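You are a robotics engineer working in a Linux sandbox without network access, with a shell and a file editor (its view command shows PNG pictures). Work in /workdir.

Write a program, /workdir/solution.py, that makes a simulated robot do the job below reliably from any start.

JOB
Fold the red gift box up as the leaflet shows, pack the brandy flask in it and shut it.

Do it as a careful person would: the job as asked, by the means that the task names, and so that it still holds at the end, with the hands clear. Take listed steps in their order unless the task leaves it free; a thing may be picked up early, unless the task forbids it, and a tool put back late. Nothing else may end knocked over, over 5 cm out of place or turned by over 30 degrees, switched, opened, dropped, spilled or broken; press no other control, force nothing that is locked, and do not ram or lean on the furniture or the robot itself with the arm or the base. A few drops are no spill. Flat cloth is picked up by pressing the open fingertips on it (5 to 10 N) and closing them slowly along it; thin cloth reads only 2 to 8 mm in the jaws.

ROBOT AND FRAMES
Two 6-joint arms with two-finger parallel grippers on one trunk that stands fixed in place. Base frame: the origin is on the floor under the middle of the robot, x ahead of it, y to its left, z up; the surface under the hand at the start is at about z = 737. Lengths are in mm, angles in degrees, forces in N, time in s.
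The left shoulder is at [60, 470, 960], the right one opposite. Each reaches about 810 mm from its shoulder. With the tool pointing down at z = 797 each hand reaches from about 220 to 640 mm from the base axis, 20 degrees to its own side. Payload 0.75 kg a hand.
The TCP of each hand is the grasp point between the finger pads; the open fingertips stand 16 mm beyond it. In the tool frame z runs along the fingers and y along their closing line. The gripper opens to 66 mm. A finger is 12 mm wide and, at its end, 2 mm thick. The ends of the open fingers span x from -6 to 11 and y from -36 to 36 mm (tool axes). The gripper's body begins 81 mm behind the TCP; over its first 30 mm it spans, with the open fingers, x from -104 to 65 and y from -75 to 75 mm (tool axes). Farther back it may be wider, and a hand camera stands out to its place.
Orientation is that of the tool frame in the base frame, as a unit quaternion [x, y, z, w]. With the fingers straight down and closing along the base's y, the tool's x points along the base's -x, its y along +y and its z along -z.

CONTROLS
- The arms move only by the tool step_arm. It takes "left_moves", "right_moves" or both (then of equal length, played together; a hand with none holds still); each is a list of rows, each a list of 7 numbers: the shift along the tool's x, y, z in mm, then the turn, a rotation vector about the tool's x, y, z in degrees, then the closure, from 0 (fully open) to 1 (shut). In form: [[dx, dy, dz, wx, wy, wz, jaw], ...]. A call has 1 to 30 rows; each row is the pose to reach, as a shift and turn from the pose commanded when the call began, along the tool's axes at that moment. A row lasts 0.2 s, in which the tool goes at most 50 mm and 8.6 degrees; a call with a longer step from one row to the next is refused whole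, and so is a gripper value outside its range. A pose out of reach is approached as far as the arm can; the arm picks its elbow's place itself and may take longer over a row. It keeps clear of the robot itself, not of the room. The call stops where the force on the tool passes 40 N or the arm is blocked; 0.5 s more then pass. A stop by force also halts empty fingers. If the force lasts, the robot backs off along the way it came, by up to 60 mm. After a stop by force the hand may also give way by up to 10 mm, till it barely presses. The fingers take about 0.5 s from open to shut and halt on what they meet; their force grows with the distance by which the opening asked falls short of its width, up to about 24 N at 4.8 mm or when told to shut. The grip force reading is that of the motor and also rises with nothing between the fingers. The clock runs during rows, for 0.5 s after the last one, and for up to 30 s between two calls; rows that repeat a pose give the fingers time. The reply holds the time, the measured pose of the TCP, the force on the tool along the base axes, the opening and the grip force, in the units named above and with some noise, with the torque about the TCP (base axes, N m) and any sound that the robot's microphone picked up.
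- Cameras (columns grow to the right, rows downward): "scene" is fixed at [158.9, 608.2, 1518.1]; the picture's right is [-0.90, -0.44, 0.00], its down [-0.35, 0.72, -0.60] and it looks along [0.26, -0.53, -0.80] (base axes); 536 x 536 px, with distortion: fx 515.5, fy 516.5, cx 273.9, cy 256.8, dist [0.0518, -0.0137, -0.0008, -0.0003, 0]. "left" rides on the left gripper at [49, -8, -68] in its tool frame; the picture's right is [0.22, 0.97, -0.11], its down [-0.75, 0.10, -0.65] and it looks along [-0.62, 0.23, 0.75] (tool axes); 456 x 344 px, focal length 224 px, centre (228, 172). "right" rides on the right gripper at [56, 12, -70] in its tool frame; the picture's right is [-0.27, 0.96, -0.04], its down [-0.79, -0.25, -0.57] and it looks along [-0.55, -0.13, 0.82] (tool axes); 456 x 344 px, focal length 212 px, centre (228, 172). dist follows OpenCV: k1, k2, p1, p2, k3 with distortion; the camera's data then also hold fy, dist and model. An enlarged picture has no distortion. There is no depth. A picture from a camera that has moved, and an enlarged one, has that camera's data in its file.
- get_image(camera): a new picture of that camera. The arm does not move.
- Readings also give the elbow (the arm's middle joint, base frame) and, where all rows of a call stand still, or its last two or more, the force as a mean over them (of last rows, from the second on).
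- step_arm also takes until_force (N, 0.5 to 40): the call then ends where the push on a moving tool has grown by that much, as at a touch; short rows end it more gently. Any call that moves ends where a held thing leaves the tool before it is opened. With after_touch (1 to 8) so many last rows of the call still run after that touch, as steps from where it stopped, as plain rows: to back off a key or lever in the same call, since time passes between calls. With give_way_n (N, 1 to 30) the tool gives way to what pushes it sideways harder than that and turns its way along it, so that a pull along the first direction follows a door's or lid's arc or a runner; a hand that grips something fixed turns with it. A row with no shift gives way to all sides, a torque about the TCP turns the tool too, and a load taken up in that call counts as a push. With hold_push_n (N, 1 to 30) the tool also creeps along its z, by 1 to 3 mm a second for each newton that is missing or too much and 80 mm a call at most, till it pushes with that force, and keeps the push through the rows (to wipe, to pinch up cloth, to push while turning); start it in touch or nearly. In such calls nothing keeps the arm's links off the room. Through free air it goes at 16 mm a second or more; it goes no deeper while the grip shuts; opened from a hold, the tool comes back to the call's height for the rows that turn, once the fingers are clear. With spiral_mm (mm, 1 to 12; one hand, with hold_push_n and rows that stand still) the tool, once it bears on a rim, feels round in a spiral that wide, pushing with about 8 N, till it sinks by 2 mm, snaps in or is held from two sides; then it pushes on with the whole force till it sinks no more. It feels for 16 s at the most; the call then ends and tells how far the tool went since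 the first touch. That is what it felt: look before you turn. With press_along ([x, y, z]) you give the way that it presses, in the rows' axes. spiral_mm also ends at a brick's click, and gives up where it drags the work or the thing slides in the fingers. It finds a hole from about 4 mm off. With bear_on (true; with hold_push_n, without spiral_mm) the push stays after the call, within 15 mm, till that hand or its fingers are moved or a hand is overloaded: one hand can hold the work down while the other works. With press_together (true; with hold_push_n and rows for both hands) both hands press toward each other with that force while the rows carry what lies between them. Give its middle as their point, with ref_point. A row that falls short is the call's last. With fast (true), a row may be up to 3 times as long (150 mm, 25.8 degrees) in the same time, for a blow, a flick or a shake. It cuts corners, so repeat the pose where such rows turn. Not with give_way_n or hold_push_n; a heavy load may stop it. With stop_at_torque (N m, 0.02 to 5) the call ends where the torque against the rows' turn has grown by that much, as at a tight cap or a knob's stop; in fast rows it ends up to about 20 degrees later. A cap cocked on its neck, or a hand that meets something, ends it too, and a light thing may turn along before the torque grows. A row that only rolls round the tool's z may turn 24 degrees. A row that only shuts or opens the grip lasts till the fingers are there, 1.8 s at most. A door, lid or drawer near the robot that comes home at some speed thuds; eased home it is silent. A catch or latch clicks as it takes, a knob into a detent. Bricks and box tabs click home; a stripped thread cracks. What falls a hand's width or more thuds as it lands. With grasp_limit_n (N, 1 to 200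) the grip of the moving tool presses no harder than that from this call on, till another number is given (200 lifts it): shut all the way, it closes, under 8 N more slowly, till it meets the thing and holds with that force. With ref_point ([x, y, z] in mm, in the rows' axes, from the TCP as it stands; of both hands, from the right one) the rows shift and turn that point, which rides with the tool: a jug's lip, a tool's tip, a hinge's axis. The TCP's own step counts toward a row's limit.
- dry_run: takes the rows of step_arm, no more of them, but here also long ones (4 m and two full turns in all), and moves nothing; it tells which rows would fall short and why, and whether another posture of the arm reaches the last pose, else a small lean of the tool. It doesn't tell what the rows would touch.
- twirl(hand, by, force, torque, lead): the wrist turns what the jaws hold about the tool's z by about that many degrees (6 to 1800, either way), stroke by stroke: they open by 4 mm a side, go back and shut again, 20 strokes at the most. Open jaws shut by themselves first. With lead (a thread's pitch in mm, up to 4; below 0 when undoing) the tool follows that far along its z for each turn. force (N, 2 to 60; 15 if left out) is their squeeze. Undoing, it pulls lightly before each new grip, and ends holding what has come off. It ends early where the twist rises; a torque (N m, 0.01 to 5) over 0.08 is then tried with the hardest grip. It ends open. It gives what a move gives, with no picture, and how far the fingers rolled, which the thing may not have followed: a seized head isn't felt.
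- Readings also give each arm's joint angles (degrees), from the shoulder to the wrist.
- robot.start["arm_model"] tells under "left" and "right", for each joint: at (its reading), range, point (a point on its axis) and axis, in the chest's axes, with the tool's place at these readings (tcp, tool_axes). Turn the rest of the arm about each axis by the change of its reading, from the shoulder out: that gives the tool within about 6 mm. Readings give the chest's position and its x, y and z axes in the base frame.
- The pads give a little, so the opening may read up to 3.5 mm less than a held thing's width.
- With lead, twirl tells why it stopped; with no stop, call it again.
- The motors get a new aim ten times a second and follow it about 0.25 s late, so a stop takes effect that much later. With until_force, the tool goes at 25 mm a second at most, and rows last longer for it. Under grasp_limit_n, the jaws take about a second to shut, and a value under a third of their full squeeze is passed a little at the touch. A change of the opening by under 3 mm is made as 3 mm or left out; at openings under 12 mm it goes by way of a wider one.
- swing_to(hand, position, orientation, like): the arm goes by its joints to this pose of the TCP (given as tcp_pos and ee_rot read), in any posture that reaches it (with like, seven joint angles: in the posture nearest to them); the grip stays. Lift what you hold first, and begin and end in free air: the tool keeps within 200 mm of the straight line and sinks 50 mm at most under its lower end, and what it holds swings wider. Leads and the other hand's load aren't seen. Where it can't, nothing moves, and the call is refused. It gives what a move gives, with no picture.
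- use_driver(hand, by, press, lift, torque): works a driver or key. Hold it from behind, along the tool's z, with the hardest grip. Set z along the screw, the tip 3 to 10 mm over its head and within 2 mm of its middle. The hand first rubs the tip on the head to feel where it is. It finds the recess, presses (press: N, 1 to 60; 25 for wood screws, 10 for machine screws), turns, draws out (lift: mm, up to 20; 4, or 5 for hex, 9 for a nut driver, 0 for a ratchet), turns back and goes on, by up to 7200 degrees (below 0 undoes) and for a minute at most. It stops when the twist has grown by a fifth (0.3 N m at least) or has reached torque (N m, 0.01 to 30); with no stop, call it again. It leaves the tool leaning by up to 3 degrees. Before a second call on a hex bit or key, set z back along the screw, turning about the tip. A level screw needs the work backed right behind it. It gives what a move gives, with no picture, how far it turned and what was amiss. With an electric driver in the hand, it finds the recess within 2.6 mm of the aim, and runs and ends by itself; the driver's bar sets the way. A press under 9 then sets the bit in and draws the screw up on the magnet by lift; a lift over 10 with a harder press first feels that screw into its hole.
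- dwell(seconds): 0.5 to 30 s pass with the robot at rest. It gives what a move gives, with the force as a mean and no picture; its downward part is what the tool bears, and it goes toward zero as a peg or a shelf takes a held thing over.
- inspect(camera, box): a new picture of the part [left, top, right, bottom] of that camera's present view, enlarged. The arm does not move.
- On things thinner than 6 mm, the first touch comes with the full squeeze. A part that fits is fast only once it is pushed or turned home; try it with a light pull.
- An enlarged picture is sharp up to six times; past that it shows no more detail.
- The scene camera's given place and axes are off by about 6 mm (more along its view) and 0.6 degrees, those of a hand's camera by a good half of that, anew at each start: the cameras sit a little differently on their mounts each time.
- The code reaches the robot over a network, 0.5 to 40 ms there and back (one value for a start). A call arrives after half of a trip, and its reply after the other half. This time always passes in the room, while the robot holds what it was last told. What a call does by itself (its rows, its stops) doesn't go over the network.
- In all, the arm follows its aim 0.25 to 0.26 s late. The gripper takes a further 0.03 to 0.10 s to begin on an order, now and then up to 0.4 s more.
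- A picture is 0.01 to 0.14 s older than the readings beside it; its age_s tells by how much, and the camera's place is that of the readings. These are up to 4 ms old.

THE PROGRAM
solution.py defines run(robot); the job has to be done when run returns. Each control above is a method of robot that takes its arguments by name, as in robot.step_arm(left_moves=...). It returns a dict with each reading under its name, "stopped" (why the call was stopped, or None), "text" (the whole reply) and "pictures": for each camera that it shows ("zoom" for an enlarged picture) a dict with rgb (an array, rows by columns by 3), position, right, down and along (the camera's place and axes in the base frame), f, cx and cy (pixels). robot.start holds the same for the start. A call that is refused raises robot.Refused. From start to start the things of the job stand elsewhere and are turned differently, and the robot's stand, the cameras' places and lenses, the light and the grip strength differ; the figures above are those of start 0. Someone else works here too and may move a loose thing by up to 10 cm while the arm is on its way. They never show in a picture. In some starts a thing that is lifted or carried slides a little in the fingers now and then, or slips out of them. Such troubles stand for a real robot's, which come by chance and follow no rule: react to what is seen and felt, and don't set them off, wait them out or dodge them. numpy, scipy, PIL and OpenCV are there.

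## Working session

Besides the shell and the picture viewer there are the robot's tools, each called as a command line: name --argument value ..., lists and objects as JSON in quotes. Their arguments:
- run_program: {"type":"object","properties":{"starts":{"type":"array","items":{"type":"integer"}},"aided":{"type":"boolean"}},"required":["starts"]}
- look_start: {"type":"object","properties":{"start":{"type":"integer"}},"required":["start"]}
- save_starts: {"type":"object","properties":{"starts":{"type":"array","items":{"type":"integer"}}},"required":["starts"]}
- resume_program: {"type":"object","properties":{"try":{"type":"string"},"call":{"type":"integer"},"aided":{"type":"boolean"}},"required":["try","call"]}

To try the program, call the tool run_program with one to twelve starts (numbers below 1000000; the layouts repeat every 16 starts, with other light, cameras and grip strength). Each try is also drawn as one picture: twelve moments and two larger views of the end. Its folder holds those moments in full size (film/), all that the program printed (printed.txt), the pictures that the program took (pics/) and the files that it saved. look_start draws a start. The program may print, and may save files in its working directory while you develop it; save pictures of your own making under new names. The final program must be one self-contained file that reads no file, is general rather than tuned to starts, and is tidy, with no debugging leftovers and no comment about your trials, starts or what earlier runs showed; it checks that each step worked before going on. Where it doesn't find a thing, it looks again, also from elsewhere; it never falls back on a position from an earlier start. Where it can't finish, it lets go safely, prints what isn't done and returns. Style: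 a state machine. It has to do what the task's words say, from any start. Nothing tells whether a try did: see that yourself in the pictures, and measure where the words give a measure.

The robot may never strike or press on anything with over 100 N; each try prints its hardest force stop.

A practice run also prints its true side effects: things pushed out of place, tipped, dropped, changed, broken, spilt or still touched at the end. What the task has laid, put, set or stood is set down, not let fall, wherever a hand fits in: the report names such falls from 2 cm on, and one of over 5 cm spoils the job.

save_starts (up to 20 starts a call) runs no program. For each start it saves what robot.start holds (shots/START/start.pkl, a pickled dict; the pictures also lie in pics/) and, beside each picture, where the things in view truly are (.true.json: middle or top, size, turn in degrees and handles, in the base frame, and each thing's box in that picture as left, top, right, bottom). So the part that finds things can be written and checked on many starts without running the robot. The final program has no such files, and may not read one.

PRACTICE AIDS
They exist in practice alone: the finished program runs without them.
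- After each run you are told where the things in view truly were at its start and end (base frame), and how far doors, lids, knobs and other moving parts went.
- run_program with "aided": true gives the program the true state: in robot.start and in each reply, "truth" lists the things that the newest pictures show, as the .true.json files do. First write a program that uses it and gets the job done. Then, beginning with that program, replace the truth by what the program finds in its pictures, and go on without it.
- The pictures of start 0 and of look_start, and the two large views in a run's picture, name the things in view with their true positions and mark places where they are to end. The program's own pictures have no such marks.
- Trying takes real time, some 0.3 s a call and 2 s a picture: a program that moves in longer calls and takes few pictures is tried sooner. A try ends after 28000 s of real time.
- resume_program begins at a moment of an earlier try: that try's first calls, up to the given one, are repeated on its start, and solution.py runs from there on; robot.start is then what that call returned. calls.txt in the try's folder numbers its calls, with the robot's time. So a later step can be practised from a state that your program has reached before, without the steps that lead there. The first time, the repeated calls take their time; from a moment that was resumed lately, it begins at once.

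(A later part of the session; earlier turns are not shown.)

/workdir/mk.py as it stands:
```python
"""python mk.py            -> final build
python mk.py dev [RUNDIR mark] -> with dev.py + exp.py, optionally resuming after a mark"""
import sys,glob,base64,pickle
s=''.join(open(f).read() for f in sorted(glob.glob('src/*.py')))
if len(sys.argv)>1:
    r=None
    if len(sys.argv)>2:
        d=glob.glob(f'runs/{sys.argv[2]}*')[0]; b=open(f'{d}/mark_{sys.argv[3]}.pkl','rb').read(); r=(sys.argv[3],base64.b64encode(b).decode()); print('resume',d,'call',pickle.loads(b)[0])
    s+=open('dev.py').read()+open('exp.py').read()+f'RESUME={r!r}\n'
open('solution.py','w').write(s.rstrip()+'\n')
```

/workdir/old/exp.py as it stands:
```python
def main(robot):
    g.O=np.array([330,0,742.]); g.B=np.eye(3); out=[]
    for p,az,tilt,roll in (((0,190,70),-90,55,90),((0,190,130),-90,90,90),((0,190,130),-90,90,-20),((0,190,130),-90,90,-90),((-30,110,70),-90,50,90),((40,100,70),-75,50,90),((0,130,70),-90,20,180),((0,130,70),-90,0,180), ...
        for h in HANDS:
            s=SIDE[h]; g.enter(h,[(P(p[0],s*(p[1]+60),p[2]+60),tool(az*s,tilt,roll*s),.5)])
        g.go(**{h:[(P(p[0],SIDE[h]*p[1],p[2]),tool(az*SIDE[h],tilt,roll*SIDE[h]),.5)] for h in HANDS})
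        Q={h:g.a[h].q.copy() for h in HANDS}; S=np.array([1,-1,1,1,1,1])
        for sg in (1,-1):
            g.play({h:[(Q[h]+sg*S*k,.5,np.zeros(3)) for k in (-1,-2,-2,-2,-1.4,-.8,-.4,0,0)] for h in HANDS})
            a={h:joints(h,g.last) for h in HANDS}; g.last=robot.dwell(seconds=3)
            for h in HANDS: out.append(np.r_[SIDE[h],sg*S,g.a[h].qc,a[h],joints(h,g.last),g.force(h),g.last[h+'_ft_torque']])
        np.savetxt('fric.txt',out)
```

```bash
cd /workdir && ls && wc -l src/*.py dev.py exp.py mk.py fake.py design.py
```

```text
data.txt
dbg
design.py
dev.py
exp.py
fake.py
fric.txt
kin.py
log.txt
mk.py
model.py
old
pics
runs
sheet.png
shots
show.sh
solution.py
src
start0
t3.py
t4.py
t9.py
vis0.py
  191 src/a_kin.py
   93 src/b_model.py
  180 src/c_motion.py
    0 src/d_vision.py
  182 src/e_job.py
   58 dev.py
   37 exp.py
   10 mk.py
   25 fake.py
   39 design.py
  815 total
```

```bash
cd /workdir && cat src/a_kin.py src/b_model.py
```

```text
"""Fold the gift box, pack the flask and shut the lid.

Lengths are in mm, angles in degrees, forces in N.  The box frame has X toward the lid,
Y to the left and its origin on the table under the middle of the box's floor.
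"""
import re
from collections import namedtuple

import cv2
import numpy as np
from scipy.ndimage import map_coordinates
from scipy.optimize import least_squares
from scipy.spatial.transform import Rotation

HANDS = ('left', 'right')
SIDE = {'left': 1, 'right': -1}
OTHER = {'left': 'right', 'right': 'left'}
UP = np.array([0., 0., 1.])


class Trouble(Exception):
    """A step did not go as planned."""


# ---------------------------------------------------------------- geometry

def cos(angle):
    return np.cos(np.radians(angle))


def sin(angle):
    return np.sin(np.radians(angle))


def atan2(y, x):
    return np.degrees(np.arctan2(y, x))


def acos(x):
    return np.degrees(np.arccos(np.clip(x, -1, 1)))


def wrap(angle, period=360):
    return (np.asarray(angle) + period / 2) % period - period / 2


def norm(v):
    return np.linalg.norm(v, axis=-1)


def rx(angle):
    c, s = cos(angle), sin(angle)
    return np.array([[1, 0, 0], [0, c, -s], [0, s, c]])


def ry(angle):
    c, s = cos(angle), sin(angle)
    return np.array([[c, 0, s], [0, 1, 0], [-s, 0, c]])


def rz(angle):
    c, s = cos(angle), sin(angle)
    return np.array([[c, -s, 0], [s, c, 0], [0, 0, 1]])


def turn_between(first, second):
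    """The rotation vector, in the first frame's axes, that turns it into the second."""
    return Rotation.from_matrix(first.T @ second).as_rotvec(degrees=True)


def turn(vector):
    return Rotation.from_rotvec(vector, degrees=True).as_matrix()


def tool(heading, tilt, roll):
    """Tool axes that point toward a heading, tilted from straight down; roll 0 has the camera on top."""
    return rz(heading) @ ry(-tilt) @ rx(180) @ rz(roll)


# ---------------------------------------------------------------- the arms

UPPER_ARM = np.array([59.55, 0., 300.])
FOREARM = 300.
WRIST_TO_TCP = 199.8
TCP_TO_TIP = np.array([2., 0., 16.])
JOINT_MIN = np.array([-175., -104, 2, -175, 3, -176])
JOINT_MAX = np.array([175., 70, 178, 175, 126, 176])
SERVO_STIFFNESS = np.array([43, 265, 227, 78, 37, 10.4])      # N m / rad
SERVO_FRICTION = np.array([.31, .57, .35, .10, .14, .26])     # degrees of lag
LINK_MOMENTS = np.array([5.02, 2.49, .15])                    # N m with the link level
OPEN = 66.


def shoulder(hand):
    return np.array([60., 470. * SIDE[hand], 960.])


def chain(hand, q):
    """The TCP's place and axes, and a point on and the direction of each joint's axis."""
    waist = rz(q[0])
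    upper = waist @ ry(q[1])
    fore = upper @ ry(q[2] - 90)
    rolled = fore @ rx(q[3])
    bent = rolled @ ry(q[4])
    root = shoulder(hand)
    elbow = root + upper @ UPPER_ARM
    wrist = elbow + fore[:, 0] * FOREARM
    points = np.array([root, root, elbow, wrist, wrist, wrist])
    axes = np.array([UP, waist[:, 1], waist[:, 1], fore[:, 0], rolled[:, 1], bent[:, 0]])
    return wrist + bent[:, 0] * WRIST_TO_TCP, bent @ rx(q[5]) @ ry(90), points, axes


def forward(hand, q):
    return chain(hand, q)[:2]


def jacobian(hand, q):
    """How the fingertips move with each joint, in mm per radian."""
    tcp, axes, points, joint_axes = chain(hand, q)
    return np.cross(joint_axes, tcp + axes @ TCP_TO_TIP - points).T


def inverse(hand, tcp, axes):
    """The joint angles for a pose of the TCP, or None if it is too far away."""
    wrist = tcp - axes[:, 2] * WRIST_TO_TCP - shoulder(hand)
    span, upper = norm(wrist), norm(UPPER_ARM)
    if span > upper + FOREARM - 1:
        return None
    heading = atan2(wrist[1], wrist[0])
    slope = atan2(wrist[2], norm(wrist[:2]))
    upper_slope = slope + acos((upper ** 2 + span ** 2 - FOREARM ** 2) / (2 * upper * span))
    fore_slope = slope - acos((FOREARM ** 2 + span ** 2 - upper ** 2) / (2 * FOREARM * span))
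    lift = atan2(UPPER_ARM[2], UPPER_ARM[0]) - upper_slope
    m = (rz(heading) @ ry(-fore_slope)).T @ axes @ ry(-90)
    return np.array([heading, lift, 90 - fore_slope - lift,
                     atan2(m[1, 0], -m[2, 0]), acos(m[0, 0]), atan2(m[0, 1], m[0, 2])])


def sag(hand, q):
    """How far each joint gives under the arm's own weight."""
    _, axes, points, joint_axes = chain(hand, q)
    links = np.array([(points[2] - points[1]) / 300, (points[3] - points[2]) / 300, axes[:, 2]])
    levers = joint_axes @ np.cross(links, -UP).T
    levers[2:, 0] = levers[3:, 1] = 0
    return np.degrees(levers @ LINK_MOMENTS / SERVO_STIFFNESS)


def joint_signs(hand):
    return np.where([1, 0, 0, 1, 0, 1], -SIDE[hand], 1)


def read_joints(hand, reading):
    """The joint angles in a reading, refined by the finer reading of the TCP's place."""
    q = np.delete(np.array(reading[hand + '_joint angles'], float), 2) * joint_signs(hand)
    miss = np.array(reading[hand + '_tcp_pos']) - forward(hand, q)[0]
    q[:3] += np.degrees(np.linalg.lstsq(jacobian(hand, q)[:, :3], miss, rcond=.05)[0])
    return q


def hand_blocks(gap):
    """Middles and half sizes of blocks that enclose the gripper, from the point between the fingertips."""
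    blocks = [(-30, 30, -75, 75, 95, 120), (-106, -50, -23, 23, 112, 155), (43, 65, -20, 20, 80, 100),
              (-50, 60, -15, 15, 100, 150), (-40, 40, -40, 40, 120, 235)]
    for near, far, half in ((0, 10, 7), (10, 22, 10), (22, 40, 14), (40, 58, 19), (58, 95, 28)):
        back = gap / 2 + min(28, 1.5 + .14 * (near + 2 * far))
        blocks += [(-half, half, gap / 2, back, near, far), (-half, half, -back, -gap / 2, near, far)]
    blocks = np.array(blocks, float)
    low, high = blocks[:, ::2], blocks[:, 1::2]
    return (low + high) / 2 * [1, 1, -1], (high - low) / 2


BLOCK_GRID = np.array([(x, y, z) for x in (-1, 0, 1) for y in (-1, -.5, 0, .5, 1) for z in (-1, 0, 1)])


def hand_points(tip, axes, gap):
    middles, halves = hand_blocks(gap)
    return (middles[:, None] + halves[:, None] * BLOCK_GRID).reshape(-1, 3) @ axes.T + tip


def hand_distance(tip, axes, gap, points):
    """How far the nearest of the points is from the gripper."""
    middles, halves = hand_blocks(gap)
    out = np.abs(((points - tip) @ axes)[:, None] - middles) - halves
    return (norm(np.maximum(out, 0)) + np.minimum(out.max(2), 0)).min()


def beam_distance(points):
    """How far the nearest of the points is from the cross beam of the robot's own frame."""
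    return np.hypot(np.maximum(points[:, 0] - 178, 0), np.maximum(np.abs(points[:, 2] - 814.5) - 24.5, 0)).min()


# ---------------------------------------------------------------- the box

CARD = 3.
Panel = namedtuple('Panel', 'parent hinge outward outline')


def cut_net(length, width, height):
    """The panels of the flat blank, parents first, with outlines in the box frame."""
    l, w = length / 2, width / 2
    wall_end, ear, wall_top = l - 3.1, w - 4.2, w + height
    outer, top, inner = l + height, l + height + 6.7, l + 2 * height + 4
    lid, lid_end, wing, tuck_end = width - 2.7, l - 10.8, height - 9.8, l - 15.8
    tuck = wall_top + lid + height - 6
    ear_outline = [(w + 3.8, wall_end), (w + 3.8, wall_end + ear - 3.5), (w + 7.8, wall_end + ear),
                   (w + .63 * height, wall_end + ear), (wall_top - 3.4, wall_end + ear / 2),
                   (wall_top - 1.8, wall_end)]
    wing_shape = ((0, 0), (.012, .16), (.047, .35), (.11, .51), (.195, .68), (.42, 1), (.755, 1))
    wing_outline = [(wall_top + 3.3 + a * lid, lid_end + b * wing) for a, b in wing_shape]
    wing_outline.append((wall_top + lid - 6.5, lid_end))
    tuck_outline = [(wall_top + lid, tuck_end)]
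    tuck_outline += [(tuck - 22 + 22 * sin(a), tuck_end - 22 + 22 * cos(a)) for a in (0, 30, 60, 90)]
    front_outline = [(11 - wall_top, 2), (7.5 - wall_top, 8), (-wall_top, 11.5), (-wall_top, wall_end),
                     (-w, wall_end)]

    def whole(half):
        return half + [(x, -y) for x, y in half[::-1]]

    net = {'base': Panel(None, None, None, whole([(-w, l), (w, l)])),
           'front': Panel('base', (-w, 0), (-1, 0), whole(front_outline)),
           'back': Panel('base', (w, 0), (1, 0), whole([(w, wall_end), (wall_top, wall_end)])),
           'lid': Panel('back', (wall_top, 0), (1, 0), whole([(wall_top, lid_end), (wall_top + lid, lid_end)])),
           'tuck': Panel('lid', (wall_top + lid, 0), (1, 0), whole(tuck_outline))}
    for hand, s in SIDE.items():
        for name, parent, hinge, outline in (
                ('front ear', 'front', wall_end, [(-x, y) for x, y in ear_outline]),
                ('back ear', 'back', wall_end, ear_outline),
                ('wing', 'lid', lid_end, wing_outline),
                ('outer', 'base', l, [(w, l), (w + 1.6, l + 6), (w + 1.6, outer), (-w - 1.6, outer),
                                      (-w - 1.6, l + 6), (-w, l)]),
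                ('top', hand + ' outer', outer, [(w - 2.4, outer), (w - 2.4, top), (2.4 - w, top), (2.4 - w, outer)]),
                ('inner', hand + ' top', top, [(w - 2.4, top), (w - 5.8, inner), (5.8 - w, inner), (2.4 - w, top)])):
            net[f'{hand} {name}'] = Panel(parent, (0, s * hinge), (0, s), [(x, s * y) for x, y in outline])
    return net


def fold_net(net, angles):
    """For each panel, the turn and shift that take its flat outline to its folded place."""
    places = {}
    for name, panel in net.items():
        if panel.parent is None:
            places[name] = np.eye(3), UP * CARD / 2
            continue
        axes, shift = places[panel.parent]
        angle = angles.get(name, 0)
        fold = ry(-angle * panel.outward[0]) if panel.outward[0] else rx(angle * panel.outward[1])
        hinge = np.array([*panel.hinge, 0.])
        places[name] = axes @ fold, shift + axes @ (hinge - fold @ hinge)
    return places


Way = namedtuple('Way', 'tip axes gap push', defaults=(np.zeros(3),))


class Box:
    """What is believed about the box: its place, its size and the angle of each crease."""

    def __init__(self, origin, yaw, size, angles=None):
        self.origin = np.array(origin, float)
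        self.yaw = float(yaw)
        self.size = np.array(size, float)
        self.angles = dict(angles or {})

    def moved(self, x, y, yaw):
        return Box([x, y, self.origin[2]], yaw, self.size, self.angles)

    @property
    def halves(self):
        """Half the length, half the width and the height."""
        return self.size * [.5, .5, 1]

    def side_axes(self, hand):
        """The box's axes, mirrored so that Y points to that hand's side."""
        return rz(self.yaw) * [1, SIDE[hand], 1]

    def way(self, hand, point, axes, gap, push=(0, 0, 0)):
        """A waypoint from the terms of the left hand, mirrored for the right one."""
        side = self.side_axes(hand)
        return Way(self.origin + side @ point, side @ axes * [1, SIDE[hand], 1], gap, side @ push)

    def local(self, hand, point):
        return (point - self.origin) @ self.side_axes(hand)
```

```bash
cd /workdir && cat src/c_motion.py
```

```text
# ---------------------------------------------------------------- moving

class Arm:
    """One arm: the errors of its joint readings and the state of its soft servos."""

    def __init__(self, hand):
        self.hand = hand
        self.offsets = np.zeros(6)
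        self.shift = np.zeros(3)
        self.target = None
        self.commanded = None
        self.heading = np.zeros(6)
        self.trim = np.zeros(6)
        self.push = np.zeros(3)
        self.gap = OPEN
        self.loaded = False

    def pose(self, q):
        """Where the fingertips truly are at these joint readings."""
        tcp, axes = forward(self.hand, q + self.offsets)
        return tcp + axes @ TCP_TO_TIP + self.shift, axes

    def solve(self, tip, axes):
        q = inverse(self.hand, tip - axes @ TCP_TO_TIP - self.shift, axes)
        if q is None or (q - self.offsets < JOINT_MIN).any() or (q - self.offsets > JOINT_MAX).any():
            raise Trouble(f'the {self.hand} hand cannot reach {np.round(tip)}')
        return q - self.offsets

    def lead(self, previous, q, push):
        """The command that brings the joints to q and pushes, despite sag and friction."""
        self.heading = np.clip(self.heading + (q - previous) / .12, -1, 1)
        load = np.degrees(jacobian(self.hand, q + self.offsets).T @ push / 1000 / SERVO_STIFFNESS)
        return q - sag(self.hand, q) + SERVO_FRICTION * self.heading + self.trim + load


class Rig:
    """Moves both arms along waypoints."""

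    def __init__(self, robot):
        self.robot = robot
        self.reading = robot.start
        self.arms = {hand: Arm(hand) for hand in HANDS}
        self.heard = ''

    def call(self, name, **arguments):
        try:
            reply = getattr(self.robot, name)(**arguments)
        except self.robot.Refused as refusal:
            raise Trouble(f'{name} was refused: {refusal}') from refusal
        self.reading = {**self.reading, **reply}
        self.heard += reply.get('text', '')
        return reply

    def joints(self, hand):
        return read_joints(hand, self.reading)

    def gap(self, hand):
        return self.reading[hand + '_finger_gap']

    def now(self, hand):
        return Way(*self.arms[hand].pose(self.joints(hand)), self.gap(hand))

    def aim(self, hand):
        arm = self.arms[hand]
        return Way(*arm.pose(arm.target), arm.gap, arm.push)

    def wait(self, seconds):
        self.call('dwell', seconds=seconds)

    def swing(self, hand, q):
        """Go by the joints; afterwards the commanded pose is known exactly."""
        tcp, axes = forward(hand, q)
        self.call('swing_to', hand=hand, position=tcp.tolist(),
                  orientation=Rotation.from_matrix(axes).as_quat().tolist(),
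                  like=np.insert(q * joint_signs(hand), 2, 0).tolist())
        arm = self.arms[hand]
        arm.commanded, arm.target, arm.push = q, self.joints(hand), np.zeros(3)

    def play(self, paths):
        """Run equally long lists of (joints, gap, push), one for each moving hand."""
        commands = {hand: [] for hand in paths}
        previous = {hand: self.joints(hand) for hand in paths}
        last = {hand: self.arms[hand].commanded for hand in paths}
        for steps in zip(*paths.values()):
            goals, parts = {}, 1
            for hand, (q, gap, push) in zip(paths, steps):
                goals[hand] = self.arms[hand].lead(previous[hand], q, push), gap
                previous[hand] = q
                a, b = forward(hand, last[hand]), forward(hand, goals[hand][0])
                parts = max(parts, 1 + int(max(norm(a[0] - b[0]) / 45, norm(turn_between(a[1], b[1])) / 7.8)))
            for hand, (goal, gap) in goals.items():
                commands[hand] += [(q, gap) for q in np.linspace(last[hand], goal, parts + 1)[1:]]
                last[hand] = goal
        self.send(commands)
        for hand, path in paths.items():
            self.arms[hand].target, _, self.arms[hand].push = path[-1]

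    def send(self, commands, **options):
        """Send lists of (joints, gap) in as many calls as it takes."""
        while any(commands.values()):
            done = self.step({hand: rows[:30] for hand, rows in commands.items()}, options)
            commands = {hand: rows[done:] for hand, rows in commands.items()}

    def step(self, commands, options):
        """Make one call and tell how many rows it got through."""
        moves = {}
        for hand, rows in commands.items():
            start, start_axes = forward(hand, self.arms[hand].commanded)
            moves[hand + '_moves'] = []
            for q, gap in rows:
                tcp, axes = forward(hand, q)
                row = np.r_[(tcp - start) @ start_axes, turn_between(start_axes, axes), np.clip(1 - gap / OPEN, 0, 1)]
                moves[hand + '_moves'].append(row.tolist())
        reply = self.call('step_arm', **moves, **options)
        stop = reply['stopped'] or ('out of reach' if 'out of reach' in reply['text'] else '')
        done = int(re.search(r'row (\d+)', stop)[1]) if 'left the tool' in stop else len(rows)
        for hand, rows in commands.items():
            self.arms[hand].commanded, self.arms[hand].gap = rows[done - 1]
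        if stop:
            self.recover(stop, any(self.arms[hand].loaded for hand in commands))
        return done

    def recover(self, stop, loaded):
        """A stop makes both arms' readings their commands; a flap sliding off the fingers is no reason for one."""
        wanted = {hand: arm.commanded for hand, arm in self.arms.items()}
        for hand, arm in self.arms.items():
            arm.commanded = self.joints(hand)
        if 'left the tool' in stop and not loaded:
            self.send({hand: [(q, arm.gap) for q in np.linspace(arm.commanded, wanted[hand], 5)[1:]]
                       for hand, arm in self.arms.items()})
            return
        for arm in self.arms.values():
            arm.target, arm.push = arm.commanded, np.zeros(3)
        raise Trouble(f'a move ended early: {stop}')

    def move(self, step, **ways):
        """Go straight from waypoint to waypoint, at most `step` mm a row; the hands keep in time."""
        paths = {hand: [] for hand in ways}
        here = {hand: self.aim(hand) for hand in ways}
        for goals in zip(*ways.values()):
            goals = dict(zip(ways, goals))
            turns = {hand: turn_between(here[hand].axes, goals[hand].axes) for hand in ways}
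            rows = 1 + int(max(max(norm(goal.tip - here[hand].tip) / step, norm(turns[hand]) / 6,
                                   norm(goal.push - here[hand].push) / 2) for hand, goal in goals.items()) - 1e-6)
            for hand, goal in goals.items():
                start = here[hand]
                for t in np.arange(1, rows + 1) / rows:
                    q = self.arms[hand].solve(start.tip + (goal.tip - start.tip) * t, start.axes @ turn(turns[hand] * t))
                    paths[hand].append((q, start.gap + (goal.gap - start.gap) * t,
                                        start.push + (goal.push - start.push) * t))
            here = goals
        self.play(paths)

    def go(self, hand, ways, step=10):
        self.move(step, **{hand: ways})

    def grip(self, hand, *gaps, **options):
        """Work the fingers with the arm at rest."""
        self.send({hand: [(self.arms[hand].commanded, gap) for gap in gaps]}, **options)

    def travel(self, **goals):
        """Go through free air, evenly in the joints."""
        ends = {hand: self.arms[hand].solve(goal.tip, goal.axes) for hand, goal in goals.items()}
        rows = 2 + int(max(np.max(np.abs(q - self.arms[hand].target) / [4, 4, 4, 7, 7, 7]) for hand, q in ends.items()))
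        for hand in goals:
            self.arms[hand].trim = np.zeros(6)
        self.play({hand: [(q, goals[hand].gap, np.zeros(3)) for q in np.linspace(self.arms[hand].target, end, rows)[1:]]
                   for hand, end in ends.items()})

    def settle(self, hand):
        """In free air, take out what is left between the target and the reading."""
        arm = self.arms[hand]
        for attempt in range(3):
            if norm(self.now(hand).tip - self.aim(hand).tip) < 1.2:
                break
            if attempt:
                arm.trim = np.clip(arm.trim + .7 * (arm.target - self.joints(hand)), -1.5, 1.5)
            self.play({hand: [(arm.target, arm.gap, arm.push)]})
```

```bash
cd /workdir && cat src/e_job.py
```

```text
# ---------------------------------------------------------------- the job

GRIP_X = 25.          # where along the side flaps the hands take the blank
SET_TIME = 6.         # how long a crease is held so that it keeps its fold


def lower_finger(axes, gap):
    """From the lower fingertip to the point between the fingertips."""
    return axes[:, 1] * np.sign(axes[2, 1]) * gap / 2


def from_side(tilt):
    """The tool pointing in from its own side, with one finger over the other."""
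    return tool(-90, tilt, 90)


class Job:
    def __init__(self, robot):
        self.rig = Rig(robot)
        self.box = None

    # ------------------------------------------------------------ small moves

    def go(self, hand, ways, step=10):
        self.rig.go(hand, [self.box.way(hand, *way) for way in ways], step)

    def go_both(self, ways, step=10):
        self.rig.move(step, **{hand: [self.box.way(hand, *way) for way in ways] for hand in HANDS})

    def ready(self, hand, axes, gap, point=(0, 230, 130)):
        self.rig.travel(**{hand: self.box.way(hand, point, axes, gap)})

    def withdraw(self, hand, *shifts, gap=None):
        """Stop pushing, then back away by each shift in turn."""
        aim = self.rig.aim(hand)
        tips = self.rig.now(hand).tip + np.cumsum([(0, 0, 0), *shifts], 0) @ self.box.side_axes(hand).T
        self.rig.go(hand, [Way(tip, aim.axes, aim.gap if gap is None else gap) for tip in tips], 15)

    def lower_tip(self, hand):
        now = self.rig.now(hand)
        return self.box.local(hand, now.tip - lower_finger(now.axes, now.gap))

    def press_down(self, hand, x, y):
        axes = tool(-90, 45, 0)
        self.ready(hand, axes, 60, (x, y + 80, 110))
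        self.go(hand, [((x, y, 18), axes, 60)], 15)
        self.go(hand, [((x, y, 7), axes, 60), ((x, y, 7), axes, 60, (0, 0, -20))], 4)

    def spatula(self, reach, height, tilt=55, inward=0., upward=0.):
        """The open hand with its lower fingertip `reach` beyond the crease of the flat inner wall."""
        l, _, h = self.box.halves
        axes = from_side(tilt)
        return [GRIP_X, l + h + 4 + reach, height] + lower_finger(axes, OPEN), axes, OPEN, (0, -inward, upward)

    def flap_grip(self, angle, gap=0., lift=0.):
        """The hand on the inner wall of a side flap that is bent up by the angle."""
        l, _, h = self.box.halves
        axes = from_side(90 - angle)
        point = [GRIP_X, l + (h + 4) * cos(angle / 5) + 16 * cos(angle),
                 CARD / 2 + (h + 4) * sin(angle / 5) + 16 * sin(angle) + lift]
        return point + lower_finger(axes, max(gap - CARD, 0)), axes, gap

    def rolled_grip(self, roll, height):
        l, _, h = self.box.halves
        return (GRIP_X, l + h + 20, height), ry(roll) @ from_side(90), 0

    def scoop(self, hand):
        """Bend a side flap's end up by its edge until the lower finger slides under it."""
        edge = self.box.size[2]

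        def arc(angle, along, across=0., radius=edge):
            return self.spatula(radius * cos(angle), 1 + radius * sin(angle), 55,
                                along * cos(angle) + across * sin(angle), across * cos(angle) - along * sin(angle))

        point, axes, gap, _ = self.spatula(edge + 10, 100)
        self.ready(hand, axes, gap, point)
        self.go(hand, [self.spatula(edge + 8, 12)], 12)
        self.rig.settle(hand)
        for bend in (32, 32, 40, 40, None):
            self.go(hand, [self.spatula(edge + 6, 1), self.spatula(edge + 6, 1, upward=-2),
                           self.spatula(edge, 1, inward=4, upward=-1), self.spatula(edge - 3, 1, inward=4)], 3)
            if self.lower_tip(hand)[1] < self.box.halves[0] + 2 * edge - 4:
                return
            if bend:
                self.go(hand, [arc(a, 8, min(2.5, a / 6)) for a in np.linspace(0, bend, 9)] + [arc(bend, 8, 2)] * 4, 4)
                self.go(hand, [arc(bend, 0), arc(bend, 0, 0, edge + 10), self.spatula(edge + 8, 8)], 6)
        raise Trouble(f'the {hand} hand did not get under the side flap')

    def pinch_flap(self, hand):
        self.go(hand, [self.spatula(30, 3), self.spatula(18, 6, 52), self.flap_grip(42, OPEN)], 4)
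        self.go(hand, [self.flap_grip(42, gap) for gap in (50, 35, 20, 8, 0, 0, 0)])

    def flap_release(self):
        edge = self.box.size[2]
        return ([self.flap_grip(42, gap) for gap in (12, 25, 40, 55, OPEN)]
                + [self.spatula(25, 5, 48), self.spatula(edge + 15, 5, 48), self.spatula(edge + 25, 80, 48)])

    def slide_blank(self, hand, x, y, yaw):
        start = np.r_[self.box.origin[:2], self.box.yaw]
        places = [self.box.moved(*place) for place in np.linspace(start, [x, y, yaw], 8)]
        self.rig.go(hand, [place.way(hand, *self.flap_grip(42, lift=6)) for place in places], 12)
        self.box = places[-1]
        self.go(hand, [self.flap_grip(42)] + self.flap_release())

    def wall_grip(self, angle, gap=0., lift=0., press=0.):
        """The hand astride the front wall, which stands at the angle."""
        _, w, h = self.box.halves
        lean = ry(angle - 90)
        return [-w, 45, CARD / 2 + lift] + lean @ [0, 0, h - 30], lean @ tool(-90, 30, 180), gap, (0, 0, -press)

    def take_front_wall(self, hand):
        angle = np.clip(self.box.angles['front'], 85, 90)
        point, axes, _, _ = self.wall_grip(angle)
        point = point + [-.5 * self.box.size[2] * sin(angle - self.box.angles['front']), 0, 0]
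        self.ready(hand, axes, OPEN, point + [0, 130, 130])
        self.go(hand, [(point + [0, 30, 70], axes, OPEN), (point + [-8, 0, 35], axes, OPEN), (point, axes, OPEN)], 15)
        self.rig.grip(hand, 55, 45, 35, 25, 15, 0, 0)
        self.go(hand, [self.wall_grip(angle)], 5)

    def wipe_ear(self, hand, end):
        """Fold the front (end -1) or back (end 1) ear far in, so that it springs back to a right angle."""
        l, w, _ = self.box.halves
        axes = tool(-97 if end < 0 else -73, 50, 90)

        def at(angle, push=0., out=0., up=0.):
            point = [end * (w - 32 * sin(angle) + 7 * cos(angle)), l - 3.1 + 32 * cos(angle) + 3 * sin(angle) + out, 16 + up]
            return point, axes, 0, (-end * push * cos(angle), -push * sin(angle), 0)

        self.ready(hand, axes, 0)
        self.go(hand, [at(-22, 0, 50, 40), at(-22)], 15)
        self.go(hand, [at(a, 1.2) for a in np.linspace(-10, 145 if end < 0 else 160, 17)], 6)
        self.rig.wait(SET_TIME)
        self.note('held')
        self.go(hand, [at(a) for a in range(150, 59, -15)] + [at(60, 0, 70, 70)], 8)

    def fork(self, inner, outer, push=(0, 0), x=-10):
        """The hand over a side wall, given by its two fingertips as (beyond the wall, height)."""
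        l = self.box.halves[0]
        inner, outer = np.array(inner, float), np.array(outer, float)
        across, middle = outer - inner, (outer + inner) / 2
        tilt = atan2(-across[1], across[0])
        axes = ry(-20 + .45 * tilt) @ tool(-90, tilt, 90)
        return (x, l + middle[0], middle[1]), axes, norm(across), (0, *push)

    def raise_side(self, hand):
        """Stand the side flap up, then fold it like a knee so that the crease at the wall's top keeps a deep set."""
        l, _, h = self.box.halves

        def at(y, z, push=(0, 0), gap=OPEN):
            axes = tool(-90 + min(10, z / 3), 55, 90)
            return [-18, l + y, z] + lower_finger(axes, gap), axes, gap, (0, *push)

        def arc(angle):
            return at(32 * cos(angle) + 1.5 * sin(angle), 2 + 32 * sin(angle), (-3 * sin(angle), 3 * cos(angle)))

        def edge(y, z, push):
            return at(y * h - 17, z * h - 2, push, 40)

        point, axes, gap, _ = at(2 * h + 20, 90)
        self.ready(hand, axes, gap, point)
        self.go(hand, [at(2 * h + 14, 10)], 15)
        self.go(hand, [at(2 * h + 10, 2, (0, -1)), at(h + 20, 2), at(34, 2, (-1, 0))]
                + [arc(a) for a in (15, 30, 45, 60)], 5)
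        self.go(hand, [at(18, h + 5, (-2, 0)), at(0, h + 28, (-2, 0)), at(-30, h + 22, (-2, -1)), at(-h, h + 14, (-1, -2)),
                       edge(-1.04, 1.3, (-1, -2)), edge(-.45, 1.38, (0, -2.5)), edge(0, 1.33, (.5, -3)),
                       edge(.33, 1, (1, -4)), edge(.27, .78, (1.5, -5))], 5)
        self.rig.wait(SET_TIME)
        self.note('knee')
        self.go(hand, [edge(.2, 1.3, (0, 0)), at(0, 2 * h), at(h + 45, 2 * h - 10), at(h + 45, 10), at(h + 20, 3), at(34, 3)], 8)
        self.go(hand, [arc(a) for a in (15, 30, 45, 60)] + [at(10, h - 12, (-2.5, .5)), at(3, h - 10, (-2.5, 0))], 5)
        self.note('raised')

    def roll_side(self, hand):
        h = self.box.size[2]
        self.go(hand, [self.fork((-49, h + 30), (3, h - 10), (-2.5, 0)), self.fork((-35, h + 12), (3, h - 10), (-2, 0))], 5)
        self.note('k2')
        self.go(hand, [self.fork((-33, h + 2), (5, h - 14), (0, -2))], 5)
        self.snap('k3',(0,90,90),150)
        self.go(hand, [self.fork((-33, h - 15), (5, h - 25), (1, -3))], 5)
        self.note('k4')
        self.go(hand, [self.fork((-30, h - 32), (5, h - 34), (1, -3))], 5)
        self.snap('k5',(0,90,90),150)
```

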